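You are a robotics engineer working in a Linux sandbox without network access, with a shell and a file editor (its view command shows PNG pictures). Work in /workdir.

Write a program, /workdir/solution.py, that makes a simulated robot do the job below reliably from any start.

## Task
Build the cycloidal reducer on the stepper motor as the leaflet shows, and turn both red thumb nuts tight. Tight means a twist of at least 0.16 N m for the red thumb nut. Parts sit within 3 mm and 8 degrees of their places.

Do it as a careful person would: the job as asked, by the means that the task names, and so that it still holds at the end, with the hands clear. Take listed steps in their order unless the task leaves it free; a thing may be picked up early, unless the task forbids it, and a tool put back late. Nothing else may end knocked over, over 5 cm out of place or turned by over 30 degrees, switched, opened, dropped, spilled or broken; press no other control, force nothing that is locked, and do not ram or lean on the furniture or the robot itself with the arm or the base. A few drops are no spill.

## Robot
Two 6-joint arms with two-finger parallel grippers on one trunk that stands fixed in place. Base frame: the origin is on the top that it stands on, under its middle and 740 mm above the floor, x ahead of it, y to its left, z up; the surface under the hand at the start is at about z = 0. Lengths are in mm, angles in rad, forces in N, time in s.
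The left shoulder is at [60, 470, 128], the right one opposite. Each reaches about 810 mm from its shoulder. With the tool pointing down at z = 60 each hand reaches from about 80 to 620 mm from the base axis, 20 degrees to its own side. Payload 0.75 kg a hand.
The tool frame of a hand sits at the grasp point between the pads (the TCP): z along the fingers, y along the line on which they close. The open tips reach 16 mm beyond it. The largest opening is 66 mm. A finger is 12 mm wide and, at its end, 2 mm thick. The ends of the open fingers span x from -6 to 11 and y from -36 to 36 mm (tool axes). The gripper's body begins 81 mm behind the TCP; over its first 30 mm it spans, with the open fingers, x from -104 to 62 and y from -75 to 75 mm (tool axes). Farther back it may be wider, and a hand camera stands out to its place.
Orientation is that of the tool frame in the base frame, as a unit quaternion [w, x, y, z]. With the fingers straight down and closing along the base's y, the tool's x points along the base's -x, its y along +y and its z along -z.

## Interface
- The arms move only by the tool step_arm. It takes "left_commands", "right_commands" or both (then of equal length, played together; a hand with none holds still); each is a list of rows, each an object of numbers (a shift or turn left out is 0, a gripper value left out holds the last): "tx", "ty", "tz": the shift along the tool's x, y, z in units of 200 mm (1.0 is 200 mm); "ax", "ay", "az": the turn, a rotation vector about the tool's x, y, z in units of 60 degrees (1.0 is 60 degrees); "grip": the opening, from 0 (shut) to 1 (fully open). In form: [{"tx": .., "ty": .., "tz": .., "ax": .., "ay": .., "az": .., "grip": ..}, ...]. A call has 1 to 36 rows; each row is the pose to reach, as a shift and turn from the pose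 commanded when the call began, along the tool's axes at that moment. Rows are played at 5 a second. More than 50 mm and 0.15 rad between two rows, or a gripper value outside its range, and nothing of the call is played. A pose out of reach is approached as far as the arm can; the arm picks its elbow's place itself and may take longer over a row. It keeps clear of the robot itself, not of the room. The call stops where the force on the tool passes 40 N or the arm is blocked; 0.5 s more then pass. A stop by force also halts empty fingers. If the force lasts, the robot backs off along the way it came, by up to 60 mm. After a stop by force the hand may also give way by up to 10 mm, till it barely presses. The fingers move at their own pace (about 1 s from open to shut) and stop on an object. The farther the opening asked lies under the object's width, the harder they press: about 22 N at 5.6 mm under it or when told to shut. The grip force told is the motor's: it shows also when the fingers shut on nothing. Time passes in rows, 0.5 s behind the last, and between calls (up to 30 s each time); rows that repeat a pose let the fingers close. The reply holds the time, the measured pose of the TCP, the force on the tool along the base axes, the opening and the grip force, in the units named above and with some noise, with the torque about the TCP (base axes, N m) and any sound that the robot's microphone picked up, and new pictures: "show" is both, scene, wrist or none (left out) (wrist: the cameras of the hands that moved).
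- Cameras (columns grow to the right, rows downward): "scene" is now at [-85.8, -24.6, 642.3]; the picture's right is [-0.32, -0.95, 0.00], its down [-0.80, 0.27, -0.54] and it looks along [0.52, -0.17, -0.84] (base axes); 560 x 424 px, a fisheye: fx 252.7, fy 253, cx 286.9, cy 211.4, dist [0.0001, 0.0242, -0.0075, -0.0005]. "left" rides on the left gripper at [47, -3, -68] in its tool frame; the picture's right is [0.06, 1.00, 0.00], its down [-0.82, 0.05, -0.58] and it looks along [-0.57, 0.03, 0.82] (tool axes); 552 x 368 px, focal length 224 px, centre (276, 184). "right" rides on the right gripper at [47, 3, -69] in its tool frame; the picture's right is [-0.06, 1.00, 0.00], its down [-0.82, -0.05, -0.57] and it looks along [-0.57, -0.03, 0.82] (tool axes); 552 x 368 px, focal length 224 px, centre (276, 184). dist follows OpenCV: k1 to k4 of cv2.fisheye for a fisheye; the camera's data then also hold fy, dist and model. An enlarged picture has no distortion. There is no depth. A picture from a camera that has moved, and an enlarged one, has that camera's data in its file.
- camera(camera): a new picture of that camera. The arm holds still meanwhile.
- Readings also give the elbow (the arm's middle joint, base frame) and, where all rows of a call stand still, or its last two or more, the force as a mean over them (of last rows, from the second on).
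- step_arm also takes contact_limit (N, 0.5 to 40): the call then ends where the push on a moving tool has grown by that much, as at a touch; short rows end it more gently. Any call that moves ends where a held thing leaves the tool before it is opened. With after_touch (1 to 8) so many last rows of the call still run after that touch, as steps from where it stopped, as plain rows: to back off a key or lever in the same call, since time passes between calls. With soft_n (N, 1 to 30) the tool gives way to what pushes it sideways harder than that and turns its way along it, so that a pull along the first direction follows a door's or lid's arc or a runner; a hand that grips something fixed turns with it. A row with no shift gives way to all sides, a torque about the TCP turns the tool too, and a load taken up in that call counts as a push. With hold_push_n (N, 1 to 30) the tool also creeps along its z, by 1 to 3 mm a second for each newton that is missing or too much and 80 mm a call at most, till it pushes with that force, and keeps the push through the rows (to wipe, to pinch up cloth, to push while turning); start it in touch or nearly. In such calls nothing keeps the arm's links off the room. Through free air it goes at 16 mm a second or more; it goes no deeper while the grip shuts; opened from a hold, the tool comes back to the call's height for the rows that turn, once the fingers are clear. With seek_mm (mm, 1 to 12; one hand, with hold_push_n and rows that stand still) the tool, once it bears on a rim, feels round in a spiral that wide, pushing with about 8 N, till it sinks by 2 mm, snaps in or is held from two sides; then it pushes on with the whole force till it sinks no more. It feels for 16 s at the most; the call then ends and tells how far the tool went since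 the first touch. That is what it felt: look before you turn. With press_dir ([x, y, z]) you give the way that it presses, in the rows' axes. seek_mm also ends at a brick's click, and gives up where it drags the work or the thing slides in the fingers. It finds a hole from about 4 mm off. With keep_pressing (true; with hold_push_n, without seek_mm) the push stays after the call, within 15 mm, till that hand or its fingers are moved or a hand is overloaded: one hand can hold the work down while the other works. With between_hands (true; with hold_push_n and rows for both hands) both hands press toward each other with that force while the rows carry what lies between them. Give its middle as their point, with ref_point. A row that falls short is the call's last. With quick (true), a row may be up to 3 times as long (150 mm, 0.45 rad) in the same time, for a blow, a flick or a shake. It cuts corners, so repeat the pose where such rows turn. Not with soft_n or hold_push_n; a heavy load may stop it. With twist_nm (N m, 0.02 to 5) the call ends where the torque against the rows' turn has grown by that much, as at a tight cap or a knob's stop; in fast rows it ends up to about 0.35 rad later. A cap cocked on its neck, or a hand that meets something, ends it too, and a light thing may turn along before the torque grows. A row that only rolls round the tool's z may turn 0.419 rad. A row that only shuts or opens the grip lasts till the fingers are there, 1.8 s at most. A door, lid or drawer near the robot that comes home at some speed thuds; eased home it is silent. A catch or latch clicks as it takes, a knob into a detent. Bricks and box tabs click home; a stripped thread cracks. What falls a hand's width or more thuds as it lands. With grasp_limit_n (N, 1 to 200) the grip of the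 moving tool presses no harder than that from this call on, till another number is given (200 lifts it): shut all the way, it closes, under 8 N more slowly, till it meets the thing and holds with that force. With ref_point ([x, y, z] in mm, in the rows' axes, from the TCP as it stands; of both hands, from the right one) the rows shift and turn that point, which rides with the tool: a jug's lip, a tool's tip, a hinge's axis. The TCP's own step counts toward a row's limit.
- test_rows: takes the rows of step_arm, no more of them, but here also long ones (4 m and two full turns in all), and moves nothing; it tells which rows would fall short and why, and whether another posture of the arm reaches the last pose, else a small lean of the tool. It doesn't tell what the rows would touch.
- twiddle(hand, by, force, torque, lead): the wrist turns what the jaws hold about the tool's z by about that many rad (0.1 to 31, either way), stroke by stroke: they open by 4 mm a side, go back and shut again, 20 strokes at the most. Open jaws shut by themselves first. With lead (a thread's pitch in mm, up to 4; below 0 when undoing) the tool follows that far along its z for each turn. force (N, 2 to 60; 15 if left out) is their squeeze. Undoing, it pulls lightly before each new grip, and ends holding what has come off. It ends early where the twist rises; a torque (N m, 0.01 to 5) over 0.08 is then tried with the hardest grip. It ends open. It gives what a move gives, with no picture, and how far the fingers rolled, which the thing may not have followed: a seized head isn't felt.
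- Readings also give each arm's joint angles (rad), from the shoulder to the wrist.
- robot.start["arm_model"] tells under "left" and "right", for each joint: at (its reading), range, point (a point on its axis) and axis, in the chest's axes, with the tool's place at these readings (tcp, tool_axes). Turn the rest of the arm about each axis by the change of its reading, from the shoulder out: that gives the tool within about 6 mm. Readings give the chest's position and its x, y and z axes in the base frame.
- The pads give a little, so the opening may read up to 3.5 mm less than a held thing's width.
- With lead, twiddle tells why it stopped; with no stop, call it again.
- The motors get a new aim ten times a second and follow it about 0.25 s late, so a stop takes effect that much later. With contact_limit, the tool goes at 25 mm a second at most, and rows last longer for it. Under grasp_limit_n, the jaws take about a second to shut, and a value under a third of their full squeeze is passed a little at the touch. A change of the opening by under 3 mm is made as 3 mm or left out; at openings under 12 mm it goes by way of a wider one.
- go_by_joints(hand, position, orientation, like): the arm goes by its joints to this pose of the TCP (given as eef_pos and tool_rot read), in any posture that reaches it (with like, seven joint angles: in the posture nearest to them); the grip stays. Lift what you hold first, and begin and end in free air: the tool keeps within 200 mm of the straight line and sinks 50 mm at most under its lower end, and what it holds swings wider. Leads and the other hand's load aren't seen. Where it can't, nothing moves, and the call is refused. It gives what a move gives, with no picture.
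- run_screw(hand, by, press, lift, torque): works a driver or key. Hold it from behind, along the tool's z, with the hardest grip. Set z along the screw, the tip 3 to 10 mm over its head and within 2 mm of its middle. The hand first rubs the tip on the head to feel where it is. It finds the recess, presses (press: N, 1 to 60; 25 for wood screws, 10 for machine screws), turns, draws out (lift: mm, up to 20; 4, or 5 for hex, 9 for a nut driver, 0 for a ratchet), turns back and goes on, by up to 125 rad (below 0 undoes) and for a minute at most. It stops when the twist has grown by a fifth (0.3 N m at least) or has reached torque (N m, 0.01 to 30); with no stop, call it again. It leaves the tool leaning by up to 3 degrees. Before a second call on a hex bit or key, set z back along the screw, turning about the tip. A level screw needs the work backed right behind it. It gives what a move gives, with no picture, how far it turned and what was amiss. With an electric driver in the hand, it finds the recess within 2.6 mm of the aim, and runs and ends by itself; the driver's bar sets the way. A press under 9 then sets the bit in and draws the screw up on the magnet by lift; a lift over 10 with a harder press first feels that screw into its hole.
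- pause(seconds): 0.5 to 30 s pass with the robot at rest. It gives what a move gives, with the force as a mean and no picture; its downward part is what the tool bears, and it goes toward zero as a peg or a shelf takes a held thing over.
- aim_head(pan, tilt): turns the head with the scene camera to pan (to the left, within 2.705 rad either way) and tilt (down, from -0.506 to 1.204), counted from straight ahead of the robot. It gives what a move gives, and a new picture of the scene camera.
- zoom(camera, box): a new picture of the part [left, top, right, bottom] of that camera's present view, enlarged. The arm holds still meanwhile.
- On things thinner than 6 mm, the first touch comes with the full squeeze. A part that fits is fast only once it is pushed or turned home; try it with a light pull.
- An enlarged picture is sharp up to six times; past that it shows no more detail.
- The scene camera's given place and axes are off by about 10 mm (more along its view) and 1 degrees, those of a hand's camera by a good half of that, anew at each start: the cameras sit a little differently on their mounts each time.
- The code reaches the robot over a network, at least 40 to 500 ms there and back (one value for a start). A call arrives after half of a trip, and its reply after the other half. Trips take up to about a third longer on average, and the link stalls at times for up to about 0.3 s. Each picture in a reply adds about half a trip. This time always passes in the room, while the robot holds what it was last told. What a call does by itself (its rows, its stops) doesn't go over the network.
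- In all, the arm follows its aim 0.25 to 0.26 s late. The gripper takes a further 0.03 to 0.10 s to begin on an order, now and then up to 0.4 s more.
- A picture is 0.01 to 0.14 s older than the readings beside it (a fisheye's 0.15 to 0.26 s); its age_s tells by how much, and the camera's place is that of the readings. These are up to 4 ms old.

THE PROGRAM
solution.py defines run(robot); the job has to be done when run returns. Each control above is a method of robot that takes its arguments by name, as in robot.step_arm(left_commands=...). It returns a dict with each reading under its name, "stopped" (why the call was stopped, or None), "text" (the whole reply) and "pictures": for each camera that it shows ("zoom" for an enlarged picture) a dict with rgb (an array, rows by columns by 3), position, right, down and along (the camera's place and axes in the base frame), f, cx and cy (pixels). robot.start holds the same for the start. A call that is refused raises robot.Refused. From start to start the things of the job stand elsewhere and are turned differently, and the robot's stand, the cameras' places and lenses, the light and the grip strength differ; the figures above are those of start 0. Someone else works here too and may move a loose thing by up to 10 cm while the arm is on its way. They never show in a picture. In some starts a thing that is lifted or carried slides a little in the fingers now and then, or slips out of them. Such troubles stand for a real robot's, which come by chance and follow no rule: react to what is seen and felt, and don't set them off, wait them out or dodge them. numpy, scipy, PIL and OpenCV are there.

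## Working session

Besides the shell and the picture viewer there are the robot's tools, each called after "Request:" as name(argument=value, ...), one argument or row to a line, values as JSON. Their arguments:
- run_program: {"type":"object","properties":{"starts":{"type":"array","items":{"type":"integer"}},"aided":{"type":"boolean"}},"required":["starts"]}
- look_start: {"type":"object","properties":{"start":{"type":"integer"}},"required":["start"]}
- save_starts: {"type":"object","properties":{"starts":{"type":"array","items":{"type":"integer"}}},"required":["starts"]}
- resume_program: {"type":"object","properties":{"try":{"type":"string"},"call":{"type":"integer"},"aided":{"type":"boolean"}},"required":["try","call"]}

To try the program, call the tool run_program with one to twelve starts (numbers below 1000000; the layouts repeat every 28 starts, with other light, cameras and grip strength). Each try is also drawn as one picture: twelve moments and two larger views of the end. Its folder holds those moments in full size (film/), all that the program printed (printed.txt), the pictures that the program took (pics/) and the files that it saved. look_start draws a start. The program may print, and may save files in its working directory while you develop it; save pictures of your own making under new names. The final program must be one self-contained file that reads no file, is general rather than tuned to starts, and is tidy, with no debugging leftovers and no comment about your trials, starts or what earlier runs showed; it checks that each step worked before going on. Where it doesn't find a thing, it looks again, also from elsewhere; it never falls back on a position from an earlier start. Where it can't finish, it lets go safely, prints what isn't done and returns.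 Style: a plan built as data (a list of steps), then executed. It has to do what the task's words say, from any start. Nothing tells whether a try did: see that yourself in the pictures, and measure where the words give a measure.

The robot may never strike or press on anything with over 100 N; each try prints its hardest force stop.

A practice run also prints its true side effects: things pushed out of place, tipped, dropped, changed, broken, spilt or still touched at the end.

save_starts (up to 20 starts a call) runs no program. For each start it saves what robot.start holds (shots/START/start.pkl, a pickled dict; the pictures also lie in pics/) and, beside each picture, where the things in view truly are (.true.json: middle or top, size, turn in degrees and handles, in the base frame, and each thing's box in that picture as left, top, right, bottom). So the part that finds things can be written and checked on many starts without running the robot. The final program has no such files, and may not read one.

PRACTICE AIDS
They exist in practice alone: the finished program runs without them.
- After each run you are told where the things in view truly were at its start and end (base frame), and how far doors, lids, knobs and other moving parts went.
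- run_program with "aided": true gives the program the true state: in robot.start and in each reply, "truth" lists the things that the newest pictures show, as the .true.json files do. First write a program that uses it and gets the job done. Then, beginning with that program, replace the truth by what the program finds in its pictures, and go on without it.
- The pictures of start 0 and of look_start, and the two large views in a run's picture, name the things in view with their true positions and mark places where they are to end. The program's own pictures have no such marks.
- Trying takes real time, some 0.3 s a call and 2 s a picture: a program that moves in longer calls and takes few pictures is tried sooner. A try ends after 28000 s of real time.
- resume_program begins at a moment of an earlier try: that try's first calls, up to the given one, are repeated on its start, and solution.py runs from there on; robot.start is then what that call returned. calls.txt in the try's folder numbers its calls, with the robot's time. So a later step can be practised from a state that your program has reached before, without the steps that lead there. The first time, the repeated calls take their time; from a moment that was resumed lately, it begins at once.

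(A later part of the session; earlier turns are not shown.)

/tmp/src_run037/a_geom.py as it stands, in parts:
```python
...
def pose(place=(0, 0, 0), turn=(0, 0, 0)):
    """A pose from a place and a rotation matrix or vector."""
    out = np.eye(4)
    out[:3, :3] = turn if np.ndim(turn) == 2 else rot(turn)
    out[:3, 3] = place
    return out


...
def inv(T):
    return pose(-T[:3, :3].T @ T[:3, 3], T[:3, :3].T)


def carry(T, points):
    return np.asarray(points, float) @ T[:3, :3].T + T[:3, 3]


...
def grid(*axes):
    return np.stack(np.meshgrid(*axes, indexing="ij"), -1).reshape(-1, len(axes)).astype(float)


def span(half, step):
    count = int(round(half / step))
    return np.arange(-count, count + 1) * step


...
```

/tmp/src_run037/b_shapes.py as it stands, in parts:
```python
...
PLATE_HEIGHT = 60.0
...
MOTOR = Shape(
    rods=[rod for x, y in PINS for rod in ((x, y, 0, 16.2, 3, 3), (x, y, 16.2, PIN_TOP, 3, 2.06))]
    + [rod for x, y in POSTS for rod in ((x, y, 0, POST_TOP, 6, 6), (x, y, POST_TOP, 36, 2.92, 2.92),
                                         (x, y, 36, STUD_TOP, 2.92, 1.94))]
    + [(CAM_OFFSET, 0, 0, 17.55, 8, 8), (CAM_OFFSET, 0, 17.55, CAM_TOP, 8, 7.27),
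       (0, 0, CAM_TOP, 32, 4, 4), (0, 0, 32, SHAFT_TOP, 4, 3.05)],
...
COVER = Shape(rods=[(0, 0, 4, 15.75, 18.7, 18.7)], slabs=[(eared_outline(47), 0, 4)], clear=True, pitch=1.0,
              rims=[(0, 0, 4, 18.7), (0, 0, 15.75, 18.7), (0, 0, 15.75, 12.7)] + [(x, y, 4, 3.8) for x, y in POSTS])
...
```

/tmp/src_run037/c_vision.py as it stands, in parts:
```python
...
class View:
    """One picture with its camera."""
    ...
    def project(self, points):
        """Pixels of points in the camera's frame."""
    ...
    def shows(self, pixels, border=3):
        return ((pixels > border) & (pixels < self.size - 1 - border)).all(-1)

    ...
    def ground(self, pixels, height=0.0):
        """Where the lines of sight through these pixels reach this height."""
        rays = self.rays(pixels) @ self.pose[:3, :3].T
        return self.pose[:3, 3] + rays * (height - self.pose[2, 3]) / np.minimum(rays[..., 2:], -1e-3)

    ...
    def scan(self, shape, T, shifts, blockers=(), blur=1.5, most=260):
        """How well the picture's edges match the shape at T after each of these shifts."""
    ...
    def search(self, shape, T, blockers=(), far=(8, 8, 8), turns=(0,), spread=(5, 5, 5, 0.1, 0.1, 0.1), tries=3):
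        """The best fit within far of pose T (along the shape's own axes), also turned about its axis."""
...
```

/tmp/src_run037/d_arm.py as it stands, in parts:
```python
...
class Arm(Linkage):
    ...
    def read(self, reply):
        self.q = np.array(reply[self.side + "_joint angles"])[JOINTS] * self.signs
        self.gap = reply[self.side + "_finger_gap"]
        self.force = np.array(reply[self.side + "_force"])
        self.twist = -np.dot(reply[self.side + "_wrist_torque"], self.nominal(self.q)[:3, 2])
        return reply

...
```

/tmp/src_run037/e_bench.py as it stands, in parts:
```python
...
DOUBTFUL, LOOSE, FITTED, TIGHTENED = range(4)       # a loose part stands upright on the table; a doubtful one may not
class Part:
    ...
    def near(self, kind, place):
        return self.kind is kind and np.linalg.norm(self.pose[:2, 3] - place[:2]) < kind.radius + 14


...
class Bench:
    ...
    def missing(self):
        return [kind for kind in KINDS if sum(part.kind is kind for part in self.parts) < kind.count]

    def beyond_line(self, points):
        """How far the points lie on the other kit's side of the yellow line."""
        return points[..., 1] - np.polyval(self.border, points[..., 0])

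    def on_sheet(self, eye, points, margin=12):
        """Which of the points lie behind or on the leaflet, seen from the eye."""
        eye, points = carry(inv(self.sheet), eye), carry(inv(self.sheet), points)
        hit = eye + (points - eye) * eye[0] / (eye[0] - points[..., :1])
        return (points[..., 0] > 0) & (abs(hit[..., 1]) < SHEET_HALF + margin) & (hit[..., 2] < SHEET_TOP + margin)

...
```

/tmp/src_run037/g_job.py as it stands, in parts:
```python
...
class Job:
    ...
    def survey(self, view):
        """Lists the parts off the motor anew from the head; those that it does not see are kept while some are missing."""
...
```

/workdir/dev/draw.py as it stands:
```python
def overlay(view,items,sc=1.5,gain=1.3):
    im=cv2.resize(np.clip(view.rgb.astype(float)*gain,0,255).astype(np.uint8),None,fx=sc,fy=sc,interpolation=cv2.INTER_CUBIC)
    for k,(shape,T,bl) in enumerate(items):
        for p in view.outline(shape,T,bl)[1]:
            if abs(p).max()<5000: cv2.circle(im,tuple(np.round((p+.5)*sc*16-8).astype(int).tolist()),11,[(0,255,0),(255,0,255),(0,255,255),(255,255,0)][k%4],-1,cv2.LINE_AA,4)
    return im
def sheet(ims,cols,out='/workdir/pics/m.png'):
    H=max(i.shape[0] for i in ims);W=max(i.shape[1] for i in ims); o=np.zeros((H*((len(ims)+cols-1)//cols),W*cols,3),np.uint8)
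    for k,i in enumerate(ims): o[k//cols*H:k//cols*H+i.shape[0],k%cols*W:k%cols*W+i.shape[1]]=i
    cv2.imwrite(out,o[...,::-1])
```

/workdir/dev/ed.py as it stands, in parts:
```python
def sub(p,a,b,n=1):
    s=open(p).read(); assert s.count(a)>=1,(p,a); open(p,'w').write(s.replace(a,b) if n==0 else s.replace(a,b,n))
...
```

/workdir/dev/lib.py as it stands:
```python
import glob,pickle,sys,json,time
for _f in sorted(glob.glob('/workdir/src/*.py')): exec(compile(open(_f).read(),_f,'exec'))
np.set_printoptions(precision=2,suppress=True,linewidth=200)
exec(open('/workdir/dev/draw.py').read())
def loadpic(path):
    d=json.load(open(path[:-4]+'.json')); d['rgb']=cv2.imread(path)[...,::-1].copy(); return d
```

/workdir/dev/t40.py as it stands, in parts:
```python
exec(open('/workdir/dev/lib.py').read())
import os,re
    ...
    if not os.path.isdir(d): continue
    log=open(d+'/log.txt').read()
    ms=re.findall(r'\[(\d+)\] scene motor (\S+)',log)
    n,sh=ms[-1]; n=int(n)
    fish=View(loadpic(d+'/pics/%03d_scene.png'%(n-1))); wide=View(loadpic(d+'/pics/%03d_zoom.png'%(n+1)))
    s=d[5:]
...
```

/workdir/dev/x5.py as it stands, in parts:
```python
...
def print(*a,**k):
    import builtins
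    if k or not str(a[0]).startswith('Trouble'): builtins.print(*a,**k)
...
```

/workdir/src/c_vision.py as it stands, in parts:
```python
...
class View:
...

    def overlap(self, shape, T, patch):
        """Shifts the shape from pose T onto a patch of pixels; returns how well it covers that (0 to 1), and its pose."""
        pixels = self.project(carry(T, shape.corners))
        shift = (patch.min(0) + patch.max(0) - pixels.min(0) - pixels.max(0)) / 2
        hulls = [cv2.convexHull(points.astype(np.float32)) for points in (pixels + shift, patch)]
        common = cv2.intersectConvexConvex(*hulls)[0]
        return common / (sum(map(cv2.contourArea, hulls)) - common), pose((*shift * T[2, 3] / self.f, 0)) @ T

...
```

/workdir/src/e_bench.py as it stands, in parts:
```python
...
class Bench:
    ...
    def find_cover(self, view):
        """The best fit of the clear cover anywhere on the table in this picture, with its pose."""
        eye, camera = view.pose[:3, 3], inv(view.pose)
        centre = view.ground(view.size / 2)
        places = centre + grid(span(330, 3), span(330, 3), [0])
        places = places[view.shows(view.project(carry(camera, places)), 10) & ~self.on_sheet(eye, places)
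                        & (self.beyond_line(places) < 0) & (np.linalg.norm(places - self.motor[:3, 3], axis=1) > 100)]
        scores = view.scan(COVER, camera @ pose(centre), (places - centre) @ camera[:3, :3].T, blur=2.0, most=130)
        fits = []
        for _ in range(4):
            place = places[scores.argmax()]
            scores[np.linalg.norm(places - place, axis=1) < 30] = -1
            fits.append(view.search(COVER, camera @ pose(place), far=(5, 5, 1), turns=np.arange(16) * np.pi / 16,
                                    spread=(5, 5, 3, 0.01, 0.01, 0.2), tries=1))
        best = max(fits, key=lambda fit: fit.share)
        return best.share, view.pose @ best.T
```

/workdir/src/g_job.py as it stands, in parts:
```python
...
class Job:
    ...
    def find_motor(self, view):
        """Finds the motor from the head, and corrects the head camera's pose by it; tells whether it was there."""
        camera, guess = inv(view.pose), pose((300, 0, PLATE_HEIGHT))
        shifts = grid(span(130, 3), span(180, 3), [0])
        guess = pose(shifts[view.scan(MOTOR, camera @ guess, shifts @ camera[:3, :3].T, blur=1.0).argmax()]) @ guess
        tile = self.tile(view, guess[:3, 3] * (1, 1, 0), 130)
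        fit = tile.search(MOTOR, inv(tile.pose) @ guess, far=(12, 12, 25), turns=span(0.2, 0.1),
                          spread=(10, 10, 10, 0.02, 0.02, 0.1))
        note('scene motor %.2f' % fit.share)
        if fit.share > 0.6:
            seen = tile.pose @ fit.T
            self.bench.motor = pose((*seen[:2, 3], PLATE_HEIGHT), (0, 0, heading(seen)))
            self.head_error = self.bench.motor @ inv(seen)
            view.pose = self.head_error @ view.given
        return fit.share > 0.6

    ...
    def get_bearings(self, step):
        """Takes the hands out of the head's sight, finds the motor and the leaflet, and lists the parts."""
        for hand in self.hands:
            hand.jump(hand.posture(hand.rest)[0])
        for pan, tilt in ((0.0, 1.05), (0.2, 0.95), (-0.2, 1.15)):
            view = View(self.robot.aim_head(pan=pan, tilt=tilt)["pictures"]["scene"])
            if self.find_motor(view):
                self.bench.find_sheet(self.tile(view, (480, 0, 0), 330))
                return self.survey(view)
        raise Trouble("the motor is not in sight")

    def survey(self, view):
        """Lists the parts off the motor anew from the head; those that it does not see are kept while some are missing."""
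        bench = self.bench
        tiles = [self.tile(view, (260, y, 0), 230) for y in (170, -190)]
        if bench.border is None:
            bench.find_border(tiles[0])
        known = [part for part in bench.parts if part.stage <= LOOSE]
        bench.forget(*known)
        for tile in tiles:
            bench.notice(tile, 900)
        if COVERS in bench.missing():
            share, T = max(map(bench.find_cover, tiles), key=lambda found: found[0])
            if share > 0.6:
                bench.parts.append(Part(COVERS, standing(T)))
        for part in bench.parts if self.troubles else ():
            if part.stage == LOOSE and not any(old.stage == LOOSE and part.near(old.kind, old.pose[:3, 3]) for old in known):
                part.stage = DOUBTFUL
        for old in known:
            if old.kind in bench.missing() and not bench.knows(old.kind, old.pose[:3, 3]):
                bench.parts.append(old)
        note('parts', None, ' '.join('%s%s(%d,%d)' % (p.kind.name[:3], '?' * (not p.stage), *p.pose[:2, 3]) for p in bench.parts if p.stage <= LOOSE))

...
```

```bash
cd /workdir && cat dev/ed.py && cat > /tmp/e1.py <<'EOF'
exec(open('/workdir/dev/ed.py').read())
sub(C,'''    def overlap(self, shape, T, patch):''','''    def hunt(self, shape, centre, places, far, turns, spread):
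        """The best fit of the upright shape at the likeliest of these places round centre: its share and its pose in the world."""
        camera, fits = inv(self.pose), []
        scores = self.scan(shape, camera @ pose(centre), (places - centre) @ camera[:3, :3].T, blur=2.0, most=130)
        for _ in range(4):
            place = places[scores.argmax()]
            scores[np.linalg.norm(places - place, axis=1) < 30] = -1
            fits.append(self.search(shape, camera @ pose(place), far=far, turns=turns, spread=spread, tries=1))
        best = max(fits, key=lambda fit: fit.share)
        return best.share, self.pose @ best.T

    def overlap(self, shape, T, patch):''')
t=open(E).read()
a=t.index('        eye, camera = view.pose[:3, 3], inv(view.pose)\n        centre = view.ground')
t=t[:a]+'''        centre = view.ground(view.size / 2)
        places = centre + grid(span(330, 3), span(330, 3), [0])
        places = places[view.shows(view.project(carry(inv(view.pose), places)), 10) & ~self.on_sheet(view.pose[:3, 3], places)
                        & (self.beyond_line(places) < 0) & (np.linalg.norm(places - self.motor[:3, 3], axis=1) > 100)]
        return view.hunt(COVER, centre, places, (5, 5, 1), np.arange(16) * np.pi / 16, (5, 5, 3, 0.01, 0.01, 0.2))
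'''
open(E,'w').write(t)
sub(G,'''        camera, guess = inv(view.pose), pose((300, 0, PLATE_HEIGHT))
        shifts = grid(span(130, 3), span(180, 3), [0])
        guess = pose(shifts[view.scan(MOTOR, camera @ guess, shifts @ camera[:3, :3].T, blur=1.0).argmax()]) @ guess
        tile = self.tile(view, guess[:3, 3] * (1, 1, 0), 130)
        fit = tile.search(MOTOR, inv(tile.pose) @ guess, far=(12, 12, 25), turns=span(0.2, 0.1),
                          spread=(10, 10, 10, 0.02, 0.02, 0.1))
''','''        centre, doubt = np.array([300, 0, PLATE_HEIGHT]), ((12, 12, 25), span(0.2, 0.1), (10, 10, 10, 0.02, 0.02, 0.1))
        guess = self.tile(view, centre, 250).hunt(MOTOR, centre, centre + grid(span(130, 3), span(180, 3), [0]), *doubt)[1]
        tile = self.tile(view, guess[:3, 3] * (1, 1, 0), 130)
        fit = tile.search(MOTOR, inv(tile.pose) @ pose(guess[:3, 3]), (), *doubt)
''')
EOF
python3 /tmp/e1.py && cat > dev/t41.py <<'EOF'
exec(open('/workdir/dev/lib.py').read())
import os,re
centre, doubt = np.array([300, 0, PLATE_HEIGHT]), ((12, 12, 25), span(0.2, 0.1), (10, 10, 10, 0.02, 0.02, 0.1))
pl=centre + grid(span(130, 3), span(180, 3), [0])
for d in sorted(glob.glob('runs/03[3-7]_*')+glob.glob('runs/02[4-6]_*')):
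    if not os.path.isdir(d): continue
    log=open(d+'/log.txt').read()
    ms=re.findall(r'\[(\d+)\] scene motor (\S+)',log)
    if not ms: continue
    s=d[5:]
    for n,sh in ms:
        n=int(n); fish=View(loadpic(d+'/pics/%03d_scene.png'%(n-1)))
        r=fish.hunt(MOTOR,centre,pl,*doubt); s+=' F%.2f(%d,%d)'%(r[0],*r[1][:2,3])
    wide=View(loadpic(d+'/pics/%03d_zoom.png'%(n+1))); fine=View(loadpic(d+'/pics/%03d_zoom.png'%(n)))
    r=wide.hunt(MOTOR,centre,pl,*doubt); f=fine.search(MOTOR, inv(fine.pose) @ pose(r[1][:3, 3]), (), *doubt)
    print(s,'W%.2f(%d,%d,%d)'%(r[0],*r[1][:3,3]),'fine %.2f was %s'%(f.share,sh),(fine.pose@f.T)[:3,3],flush=True)
EOF
python3 dev/t41.py
```

```text
def sub(p,a,b,n=1):
    s=open(p).read(); assert s.count(a)>=1,(p,a); open(p,'w').write(s.replace(a,b) if n==0 else s.replace(a,b,n))
def cut(p,a,b,new):
    s=open(p).read(); i=s.index(a); j=s.index(b,i) if b else len(s); open(p,'w').write(s[:i]+new+s[j:])
A,B,C,D,E,F,G=['/workdir/src/%s.py'%n for n in 'a_geom b_shapes c_vision d_arm e_bench f_hand g_job'.split()]
024_start0 F0.72(280,-24) W0.83(285,-25,40) fine 0.84 was 0.84 [285.99 -25.64  39.95]
024_start1 F0.76(332,20) W0.81(332,19,52) fine 0.83 was 0.83 [332.18  19.23  53.32]
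024_start2 F0.66(281,-33) W0.78(289,-32,50) fine 0.79 was 0.79 [290.38 -32.59  50.04]
024_start3 F0.74(282,11) W0.80(287,11,52) fine 0.80 was 0.80 [288.43  11.76  52.19]
025_start1 F0.76(332,20) W0.81(332,19,52) fine 0.83 was 0.83 [332.18  19.23  53.33]
025_start4 F0.70(324,16) W0.74(325,15,64) fine 0.80 was 0.80 [325.99  15.97  64.56]
025_start5 F0.74(341,-77) W0.80(345,-78,55) fine 0.82 was 0.82 [345.24 -77.97  56.09]
026_start4 F0.70(324,16) W0.74(325,15,64) fine 0.80 was 0.80 [325.99  15.97  64.56]
026_start6 F0.72(337,21) W0.73(341,20,70) fine 0.83 was 0.83 [341.42  20.93  70.98]
026_start7 F0.44(311,-37) W0.78(331,-39,62) fine 0.82 was 0.81 [332.16 -38.99  61.86]
026_start8 F0.78(282,10) W0.80(284,9,59) fine 0.83 was 0.83 [285.1    9.74  59.37]
033_start28 F0.63(277,-23) W0.82(293,-23,50) fine 0.81 was 0.81 [293.09 -23.3   51.09]
033_start29 F0.74(318,25) W0.81(327,25,63) fine 0.82 was 0.82 [326.91  25.42  64.89]
033_start30 F0.81(283,-23) W0.85(285,-23,66) fine 0.85 was 0.85 [285.28 -23.76  67.25]
033_start31 F0.72(284,21) W0.74(284,22,51) fine 0.79 was 0.79 [284.85  22.25  51.33]
033_start32 F0.73(317,30) W0.82(321,28,51) fine 0.84 was 0.84 [321.19  28.76  53.25]
033_start33 F0.76(327,-72) W0.81(326,-73,82) fine 0.81 was 0.81 [326.27 -72.84  83.56]
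033_start34 F0.61(309,17) W0.77(333,17,66) fine 0.83 was 0.83 [333.98  17.56  67.08]
033_start35 F0.78(311,-11) W0.80(316,-13,65) fine 0.81 was 0.81 [317.39 -12.86  65.3 ]
033_start36 F0.78(272,17) W0.80(275,17,67) fine 0.80 was 0.80 [275.99  17.4   67.39]
033_start37 F0.83(266,19) W0.84(267,17,57) fine 0.83 was 0.83 [267.95  18.09  58.58]
034_start37 F0.83(266,19) W0.84(267,17,57) fine 0.83 was 0.83 [267.95  18.09  58.58]
035_start38 F0.69(269,26) W0.81(269,26,70) fine 0.83 was 0.83 [270.1   26.49  70.24]
035_start39 F0.62(298,-22) W0.78(312,-24,47) fine 0.80 was 0.80 [313.   -23.98  48.28]
035_start40 F0.77(333,27) W0.78(337,26,62) fine 0.81 was 0.81 [337.16  26.66  63.15]
035_start41 F0.48(264,8) W0.79(300,6,45) fine 0.82 was 0.82 [300.85   6.77  45.41]
036_start56 F0.69(263,-39) W0.83(274,-43,51) fine 0.80 was 0.80 [274.79 -42.7   51.69]
036_start57 F0.58(301,25) F0.69(320,24) F0.52(314,13) W0.77(321,26,71) fine 0.81 was 0.81 [321.48  26.94  71.96]
036_start58 F0.74(266,-37) W0.80(267,-37,71) fine 0.79 was 0.79 [267.56 -37.52  71.57]
036_start59 F0.80(271,34) W0.81(271,32,74) fine 0.85 was 0.85 [272.45  32.98  74.56]
036_start60 F0.73(333,8) W0.78(342,8,75) fine 0.82 was 0.82 [342.     8.57  77.02]
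036_start61 F0.76(328,-87) W0.84(332,-89,52) fine 0.80 was 0.80 [331.49 -88.93  54.19]
036_start62 F0.65(302,17) W0.75(328,17,50) fine 0.82 was 0.82 [328.33  17.61  51.08]
036_start63 F0.74(309,-15) W0.77(321,-17,65) fine 0.76 was 0.76 [321.65 -16.75  65.12]
036_start64 F0.78(283,22) W0.80(284,23,61) fine 0.82 was 0.82 [284.64  23.51  62.08]
036_start65 F0.71(276,8) W0.77(282,8,55) fine 0.81 was 0.81 [282.09   8.56  56.48]
037_start66 F0.50(276,-7) F0.36(342,-98) F0.81(281,9) F0.69(271,9) W0.83(284,9,68) fine 0.85 was 0.85 [284.58   9.64  68.21]
037_start67 F0.70(315,-20) W0.81(332,-21,62) fine 0.83 was 0.84 [333.15 -20.96  63.03]
037_start68 F0.64(308,-2) W0.79(329,-1,43) fine 0.85 was 0.85 [329.83  -1.61  43.94]
037_start69 F0.75(276,19) W0.81(277,19,44) fine 0.86 was 0.86 [278.5   20.21  44.31]
037_start84 F0.75(287,-34) W0.82(288,-35,67) fine 0.82 was 0.82 [289.17 -35.45  67.73]
037_start85 F0.48(304,3) F0.42(287,2) F0.78(309,22) F0.42(308,92) F0.44(318,4) F0.75(307,21) F0.74(308,19) F0.44(309,0) F0.76(310,22) W0.84(311,22,86) fine 0.84 was 0.84 [310.91  23.09  87.32]
037_start86 F0.67(270,-30) W0.78(272,-31,61) fine 0.75 was 0.75 [272.71 -31.25  61.92]
037_start87 F0.72(277,15) W0.79(284,14,61) fine 0.81 was 0.81 [285.34  14.3   61.67]
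037_start88 F0.74(325,14) W0.79(324,14,71) fine 0.81 was 0.81 [323.41  14.88  72.97]
037_start89 F0.67(324,-82) W0.73(331,-85,57) fine 0.79 was 0.79 [331.39 -84.89  57.38]
037_start90 F0.60(303,24) W0.78(327,25,41) fine 0.82 was 0.82 [327.8   26.27  41.46]
037_start91 F0.67(318,-25) W0.75(318,-27,50) fine 0.79 was 0.79 [319.4  -27.12  50.72]
```

```bash
cd /workdir && cat > /tmp/e2.py <<'EOF'
exec(open('/workdir/dev/ed.py').read())
sub(G,'((12, 12, 25), span(0.2, 0.1)','((12, 12, 35), span(0.2, 0.1)')
sub(G,'return self.survey(view)','return self.survey(view, LOOSE)')
sub(G,'''    def survey(self, view):
        """Lists the parts off the motor anew from the head; those that it does not see are kept while some are missing."""
''','''    def survey(self, view, stage):
        """Lists the parts off the motor anew from the head; those in a new place get this stage.

        Known parts that the head does not see are kept while some are missing.
        """
''')
sub(G,'''        for part in bench.parts if self.troubles else ():
            if part.stage == LOOSE and not any(old.stage == LOOSE and part.near(old.kind, old.pose[:3, 3]) for old in known):
                part.stage = DOUBTFUL
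''','''        for part in bench.parts:
            if part.stage == LOOSE and not any(old.stage == LOOSE and part.near(old.kind, old.pose[:3, 3]) for old in known):
                part.stage = stage
''')
sub(G,'''            self.survey(view)
''','''            self.survey(view, DOUBTFUL)
''')
EOF
python3 /tmp/e2.py && sed -i 's/(12, 12, 25)/(12, 12, 35)/' dev/t41.py && python3 dev/t41.py | awk '{print $1,$(NF-9),$(NF-8),$(NF-7),$(NF-6),$(NF-5),$(NF-4),$(NF-3)}' | tail -30
```

```text
033_start35 F0.78(311,-11) W0.80(316,-13,65) fine 0.81 was 0.81 [317.39
033_start36 033_start36 F0.78(272,17) W0.80(275,17,67) fine 0.80 was 0.80
033_start37 033_start37 F0.83(266,19) W0.84(267,17,57) fine 0.83 was 0.83
034_start37 034_start37 F0.83(266,19) W0.84(267,17,57) fine 0.83 was 0.83
035_start38 035_start38 F0.69(269,26) W0.81(269,26,70) fine 0.83 was 0.83
035_start39 035_start39 F0.62(298,-22) W0.78(312,-24,47) fine 0.80 was 0.80
035_start40 035_start40 F0.77(333,27) W0.78(337,26,62) fine 0.81 was 0.81
035_start41 035_start41 F0.48(264,8) W0.79(300,6,45) fine 0.82 was 0.82
036_start56 036_start56 F0.69(263,-39) W0.83(274,-43,51) fine 0.80 was 0.80
036_start57 F0.47(300,4) F0.52(314,13) W0.77(321,26,71) fine 0.81 was 0.81
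036_start58 F0.74(266,-37) W0.80(267,-37,71) fine 0.79 was 0.79 [267.54
036_start59 036_start59 F0.80(271,34) W0.81(271,32,74) fine 0.85 was 0.85
036_start60 036_start60 F0.73(333,8) W0.78(342,8,75) fine 0.82 was 0.82
036_start61 036_start61 F0.76(328,-87) W0.84(332,-89,52) fine 0.80 was 0.80
036_start62 036_start62 F0.65(302,17) W0.75(328,17,50) fine 0.82 was 0.82
036_start63 036_start63 F0.74(309,-15) W0.77(321,-17,65) fine 0.76 was 0.76
036_start64 036_start64 F0.78(283,22) W0.80(284,23,61) fine 0.82 was 0.82
036_start65 036_start65 F0.71(276,8) W0.77(282,8,55) fine 0.81 was 0.81
037_start66 F0.69(271,9) W0.83(284,9,68) fine 0.85 was 0.85 [284.58
037_start67 037_start67 F0.70(315,-20) W0.81(332,-21,62) fine 0.84 was 0.84
037_start68 037_start68 F0.62(310,-3) W0.79(329,-1,43) fine 0.85 was 0.85
037_start69 F0.75(276,19) W0.81(277,19,44) fine 0.86 was 0.86 [278.5
037_start84 037_start84 F0.75(287,-34) W0.82(288,-35,67) fine 0.82 was 0.82
037_start85 F0.44(309,0) F0.76(310,22) W0.84(311,22,86) fine 0.84 was 0.84
037_start86 037_start86 F0.67(270,-30) W0.78(272,-31,61) fine 0.75 was 0.75
037_start87 037_start87 F0.72(277,15) W0.79(284,14,61) fine 0.81 was 0.81
037_start88 037_start88 F0.74(325,14) W0.79(324,14,71) fine 0.81 was 0.81
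037_start89 037_start89 F0.67(324,-82) W0.73(331,-85,57) fine 0.79 was 0.79
037_start90 037_start90 F0.60(303,24) W0.78(327,25,41) fine 0.82 was 0.82
037_start91 F0.67(318,-25) W0.75(318,-27,50) fine 0.79 was 0.79 [319.42
```

```bash
cd /workdir && cat src/d_arm.py
```

```text
# ---------------------------------------------------------------- arms

JOINTS = [0, 1, 3, 4, 5, 6]
JOINT_AXES = np.eye(3)[[2, 1, 1, 2, 1, 2]]
STICKY = np.array([True, True, True, False, False, True])       # joints that rest while their command does
FULL_GAP = 66.0
LEAST_BEND = 0.25       # of the elbow
ROOM_BEHIND = 45.0      # how far the upper arm may swing out sideways behind its shoulder


class Linkage:
    """The geometry of one arm, and what its pictures have told about its errors.

    The errors are the shoulder's shift (3), the joints' offsets (6), their sag (3), and the
    camera's shift (3) and turn (3) on its mount.
    """

    def __init__(self, start, side):
        model = start["arm_model"][side]
        shoulder, elbow, wrist = np.array(model["point"])[[1, 3, 5]]
        self.shoulder = shoulder + start["chest position"]
        self.limits = np.array(model["range"])[JOINTS] + (0.08, -0.08)
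        self.upper, self.fore, self.hand = np.linalg.norm([elbow - shoulder, wrist - elbow, model["tcp"] - wrist], axis=1)
        self.signs = np.where(JOINT_AXES[:, 2], np.sign(model["axis"][0][2]), 1)
        q = np.array(model["at"])[JOINTS] * self.signs
        upper = rot(-q[1] * JOINT_AXES[1]) @ rot(-q[0] * UP) @ (elbow - shoulder)
        self.crank = np.arctan2(upper[0], upper[2])
        self.links = np.array([0 * UP, upper * (1, 0, 1), self.fore * UP, 0 * UP, self.hand * UP, 0 * UP])
        self.given_mount = inv(self.nominal(q)) @ View(start["pictures"][side]).pose
        self.forget()

    def forget(self):
        self.errors = np.zeros(18)
        self.doubt = np.diag(np.square([12, 12, 2] + [0.035] * 6 + [0.008] * 3 + [8] * 3 + [0.012] * 3))

    def nominal(self, q):
        """The tool's pose as the robot reckons it."""
        place, axes = self.shoulder, np.eye(3)
        for angle, axis, link in zip(q, JOINT_AXES, self.links):
            axes = axes @ rot(angle * axis)
            place = place + axes @ link
        return pose(place, axes)

    def loads(self, q):
        """In proportion to the weight that the shoulder, the elbow and the wrist bear."""
        upper, fore, hand = np.sin([q[1] + self.crank, q[1] + q[2], q[1] + q[2] + q[4]])
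        return np.array([upper + 0.6 * fore + 0.2 * hand, fore + 0.35 * hand, hand])

    def deflection(self, q, errors):
        deflection = errors[3:9].copy()
        deflection[[1, 2, 4]] += errors[9:12] * self.loads(q)
        return deflection

    def tool(self, q, errors=None):
        """Where the tool truly is at these joint readings."""
        errors = self.errors if errors is None else errors
        return pose(errors[:3]) @ self.nominal(q + self.deflection(q, errors))

    def mount(self, errors=None):
        """The camera's pose in the tool's frame."""
        errors = self.errors if errors is None else errors
        return pose(errors[12:15]) @ self.given_mount @ pose(turn=errors[15:18])

    def posture(self, T):
        """The joint readings for tool pose T, and how far the reach keeps the tool from it."""
        wrist = T[:3, 3] - self.hand * T[:3, 2] - self.shoulder - self.errors[:3]
        bearing, radius, height = np.arctan2(wrist[1], wrist[0]), np.hypot(*wrist[:2]), wrist[2]
        back = self.crank - np.arcsin(min(0.6, ROOM_BEHIND / self.upper / (abs(np.sin(bearing)) + 1e-6)))
        nearest = self.upper * np.sin(back) + np.sqrt(max(self.fore ** 2 - (height - self.upper * np.cos(back)) ** 2, 0))
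        longest = abs(self.upper + self.fore * np.exp(1j * LEAST_BEND))
        reached = np.clip(radius, nearest, np.sqrt(max(longest ** 2 - height ** 2, 0)))
        bend = np.arccos(np.clip((reached ** 2 + height ** 2 - self.upper ** 2 - self.fore ** 2)
                                 / (2 * self.upper * self.fore), -1, 1))
        lean = np.arctan2(reached, height) - np.angle(self.upper + self.fore * np.exp(1j * bend))
        rest = (rot(bearing * UP) @ rot((lean + bend) * JOINT_AXES[1])).T @ T[:3, :3]
        q = np.array([bearing, lean - self.crank, bend + self.crank, np.arctan2(rest[1, 2], rest[0, 2]),
                      np.arccos(np.clip(rest[2, 2], -1, 1)), np.arctan2(rest[2, 1], -rest[2, 0])])
        q -= self.deflection(q - self.deflection(q, self.errors), self.errors)
        within = np.clip(q, *self.limits.T)
        return within, abs(radius - reached) + self.hand * abs(within - q).max()

    def learn(self, miss, noise):
        """A Kalman step that shrinks miss(errors).  It is not taken if the miss is absurd; tells whether it was."""
        errors = self.errors
        for _ in range(2):
            now = miss(errors)
            jacobian = np.array([miss(errors + 1e-4 * nudge) - now for nudge in np.eye(18)]).T / 1e-4
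            surprise = now + jacobian @ (self.errors - errors)
            weight = np.linalg.inv(jacobian @ self.doubt @ jacobian.T + noise)
            gain = self.doubt @ jacobian.T @ weight
            errors = self.errors - gain @ surprise
        if surprise @ weight @ surprise > 60:
            return False
        self.errors, self.doubt = errors, self.doubt - gain @ jacobian @ self.doubt
        return True


class Arm(Linkage):
    """One arm, steered joint by joint.

    A joint stays put until its command leads it far enough to overcome friction and gravity.  These
    leads, one for each sense, are added to the commands and refined by every free move.
    """

    def __init__(self, robot, side):
        super().__init__(robot.start, side)
        self.robot, self.side = robot, side
        self.read(robot.start)
        self.aim, self.in_step = self.q.copy(), False
        self.opening = FULL_GAP
        self.leads = np.array([[-4.5, -28, -16, -1, -1, -5], [4.5, -6, -1, 1, 1, 5]]) * 1e-3

    def read(self, reply):
        self.q = np.array(reply[self.side + "_joint angles"])[JOINTS] * self.signs
        self.gap = reply[self.side + "_finger_gap"]
        self.force = np.array(reply[self.side + "_force"])
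        self.twist = -np.dot(reply[self.side + "_wrist_torque"], self.nominal(self.q)[:3, 2])
        return reply

    def here(self):
        return self.tool(self.q)

    def eye(self):
        return self.here() @ self.mount()

    def ask(self, control, **arguments):
        try:
            return getattr(self.robot, control)(**arguments)
        except self.robot.Refused as refusal:
            raise Trouble("the %s arm refused to move: %s" % (self.side, refusal))

    def jump(self, q):
        """Goes to q in one go through free air; after that the commanded pose is known exactly."""
        T = self.nominal(q)
        x, y, z, w = Rotation.from_matrix(T[:3, :3]).as_quat().tolist()
        self.read(self.ask("go_by_joints", hand=self.side, position=T[:3, 3].tolist(), orientation=[w, x, y, z],
                           like=np.insert(q * self.signs, 2, 0).tolist()))
        self.aim, self.in_step = q.copy(), True

    def play(self, aims):
        """Commands these joint angles, one set a row."""
        rows, start = [], inv(self.nominal(self.aim))
        for aim in aims:
            step = start @ self.nominal(aim)
            values = [*step[:3, 3] / 200, *rotvec(step) / (np.pi / 3), self.opening / FULL_GAP]
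            rows.append(dict(zip(("tx", "ty", "tz", "ax", "ay", "az", "grip"), map(float, values))))
        reply = self.read(self.ask("step_arm", **{self.side + "_commands": rows}))
        self.aim, self.in_step = np.array(aims[-1]), self.in_step and not reply["stopped"]

    def regain_step(self):
        """After a stop the commanded pose is only roughly known; this sets it to where the arm is."""
        if not self.in_step:
            self.jump(self.q + self.lead(self.q, np.zeros(6)))

    def grip(self, opening):
        self.opening = float(np.clip(opening, 0, FULL_GAP))
        self.play([self.aim] * 2)

    def rows_between(self, a, b, shift, turn):
        """How many rows of at most this shift and turn lead from posture a to posture b."""
        probes = [self.nominal(q) for q in np.linspace(a, b, 5)]
        steps = [vector(inv(before) @ after) for before, after in zip(probes, probes[1:])]
        return 4 * max(max(np.linalg.norm(step[:3]) / shift, np.linalg.norm(step[3:]) / turn) for step in steps)

    def follow(self, corners, pace=30.0, learn=True):
        """Drives the joints straight from corner to corner, by at most pace mm a row."""
        path = [self.q]
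        for corner in corners:
            path += list(np.linspace(path[-1], corner, int(self.rows_between(path[-1], corner, pace, 0.125)) + 2)[1:])
        path = np.array(path)
        aim, senses, rows = self.aim, np.zeros(6), []
        for before, q in zip(path, path[1:]):
            senses = np.where(abs(q - before) > 1e-4, np.sign(q - before), senses) * (np.ptp(path, axis=0) > 0.0011)
            last, aim = aim, np.where((senses == 0) & STICKY, aim, q + self.lead(q, senses))
            count = int(self.rows_between(last, aim, 46.0, 0.14)) + 1
            rows += [(between, q) for between in np.linspace(last, aim, count + 1)[1:]]
        rows += rows[-1:] * (2 if len(rows) > 4 else 1)
        for first in range(0, len(rows), 24):
            aims, expected = zip(*rows[first:first + 24])
            self.play(aims)
            behind = self.nominal(expected[-1]) - self.nominal(self.q)
            if not self.in_step or np.linalg.norm(behind[:2, 3]) > 15:
                self.in_step = False
                raise Trouble("the %s arm was stopped on its way" % self.side)
        if learn:
            short = np.clip(path[-1] - self.q, -0.012, 0.012)
            stuck = abs(self.q - path[0]) < 0.0025
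            for row, sense in enumerate((-1, 1)):
                self.leads[row] += short * np.where(STICKY, (senses == sense) * np.where(stuck, 0.7, 0.35), 0.15)

    def lead(self, q, senses):
        """How far the commands have to lead the joints; lifting the shoulder takes more at long reach."""
        leads = self.leads.copy()
        leads[0, 1] *= 0.14 + 0.86 * self.loads(q)[0]
        return leads.mean(0) + senses * (leads[1] - leads[0]) / 2

    def glide(self, T, learn=True):
        """Moves the tool along a straight line to pose T."""
        start = self.here()
        step = inv(start) @ T
        parts = np.linspace(0, 1, int(np.linalg.norm(step[:3, 3]) / 12) + 2)[1:]
        self.follow([self.posture(start @ pose(step[:3, 3] * part, rotvec(step) * part))[0] for part in parts],
                    12.0, learn)

    def steer(self, point, targets, rolls, depth=0.0, learn=False):
        """Leads a point of the tool's frame through targets of one height, as exactly as the arm can.

        The wrist aims it and takes these rolls, and the shoulder alone lowers it; the stickier joints stay
        as they are.  The shoulder goes on by depth, so that the point sinks in or else presses lightly.
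        """
        q, used, corners = self.q.copy(), [1, 3, 4], []
        for target, roll in zip(targets, rolls):
            q[5] = roll
            for _ in range(2):
                now = carry(self.tool(q), point)
                jacobian = np.array([carry(self.tool(q + 1e-4 * np.eye(6)[joint]), point) - now for joint in used]).T / 1e-4
                q[used] += np.linalg.solve(jacobian, target - now)
            corners.append(q.copy())
        corners = np.array(corners[:1] + corners)
        drop = (self.q[1] - q[1]) * jacobian[2, 0] + depth
        corners[:, 1] = self.q[1]
        corners[1:, 1] -= drop / jacobian[2, 0] * (abs(drop) > 1)
        self.follow(corners, pace=6.0, learn=learn)
```

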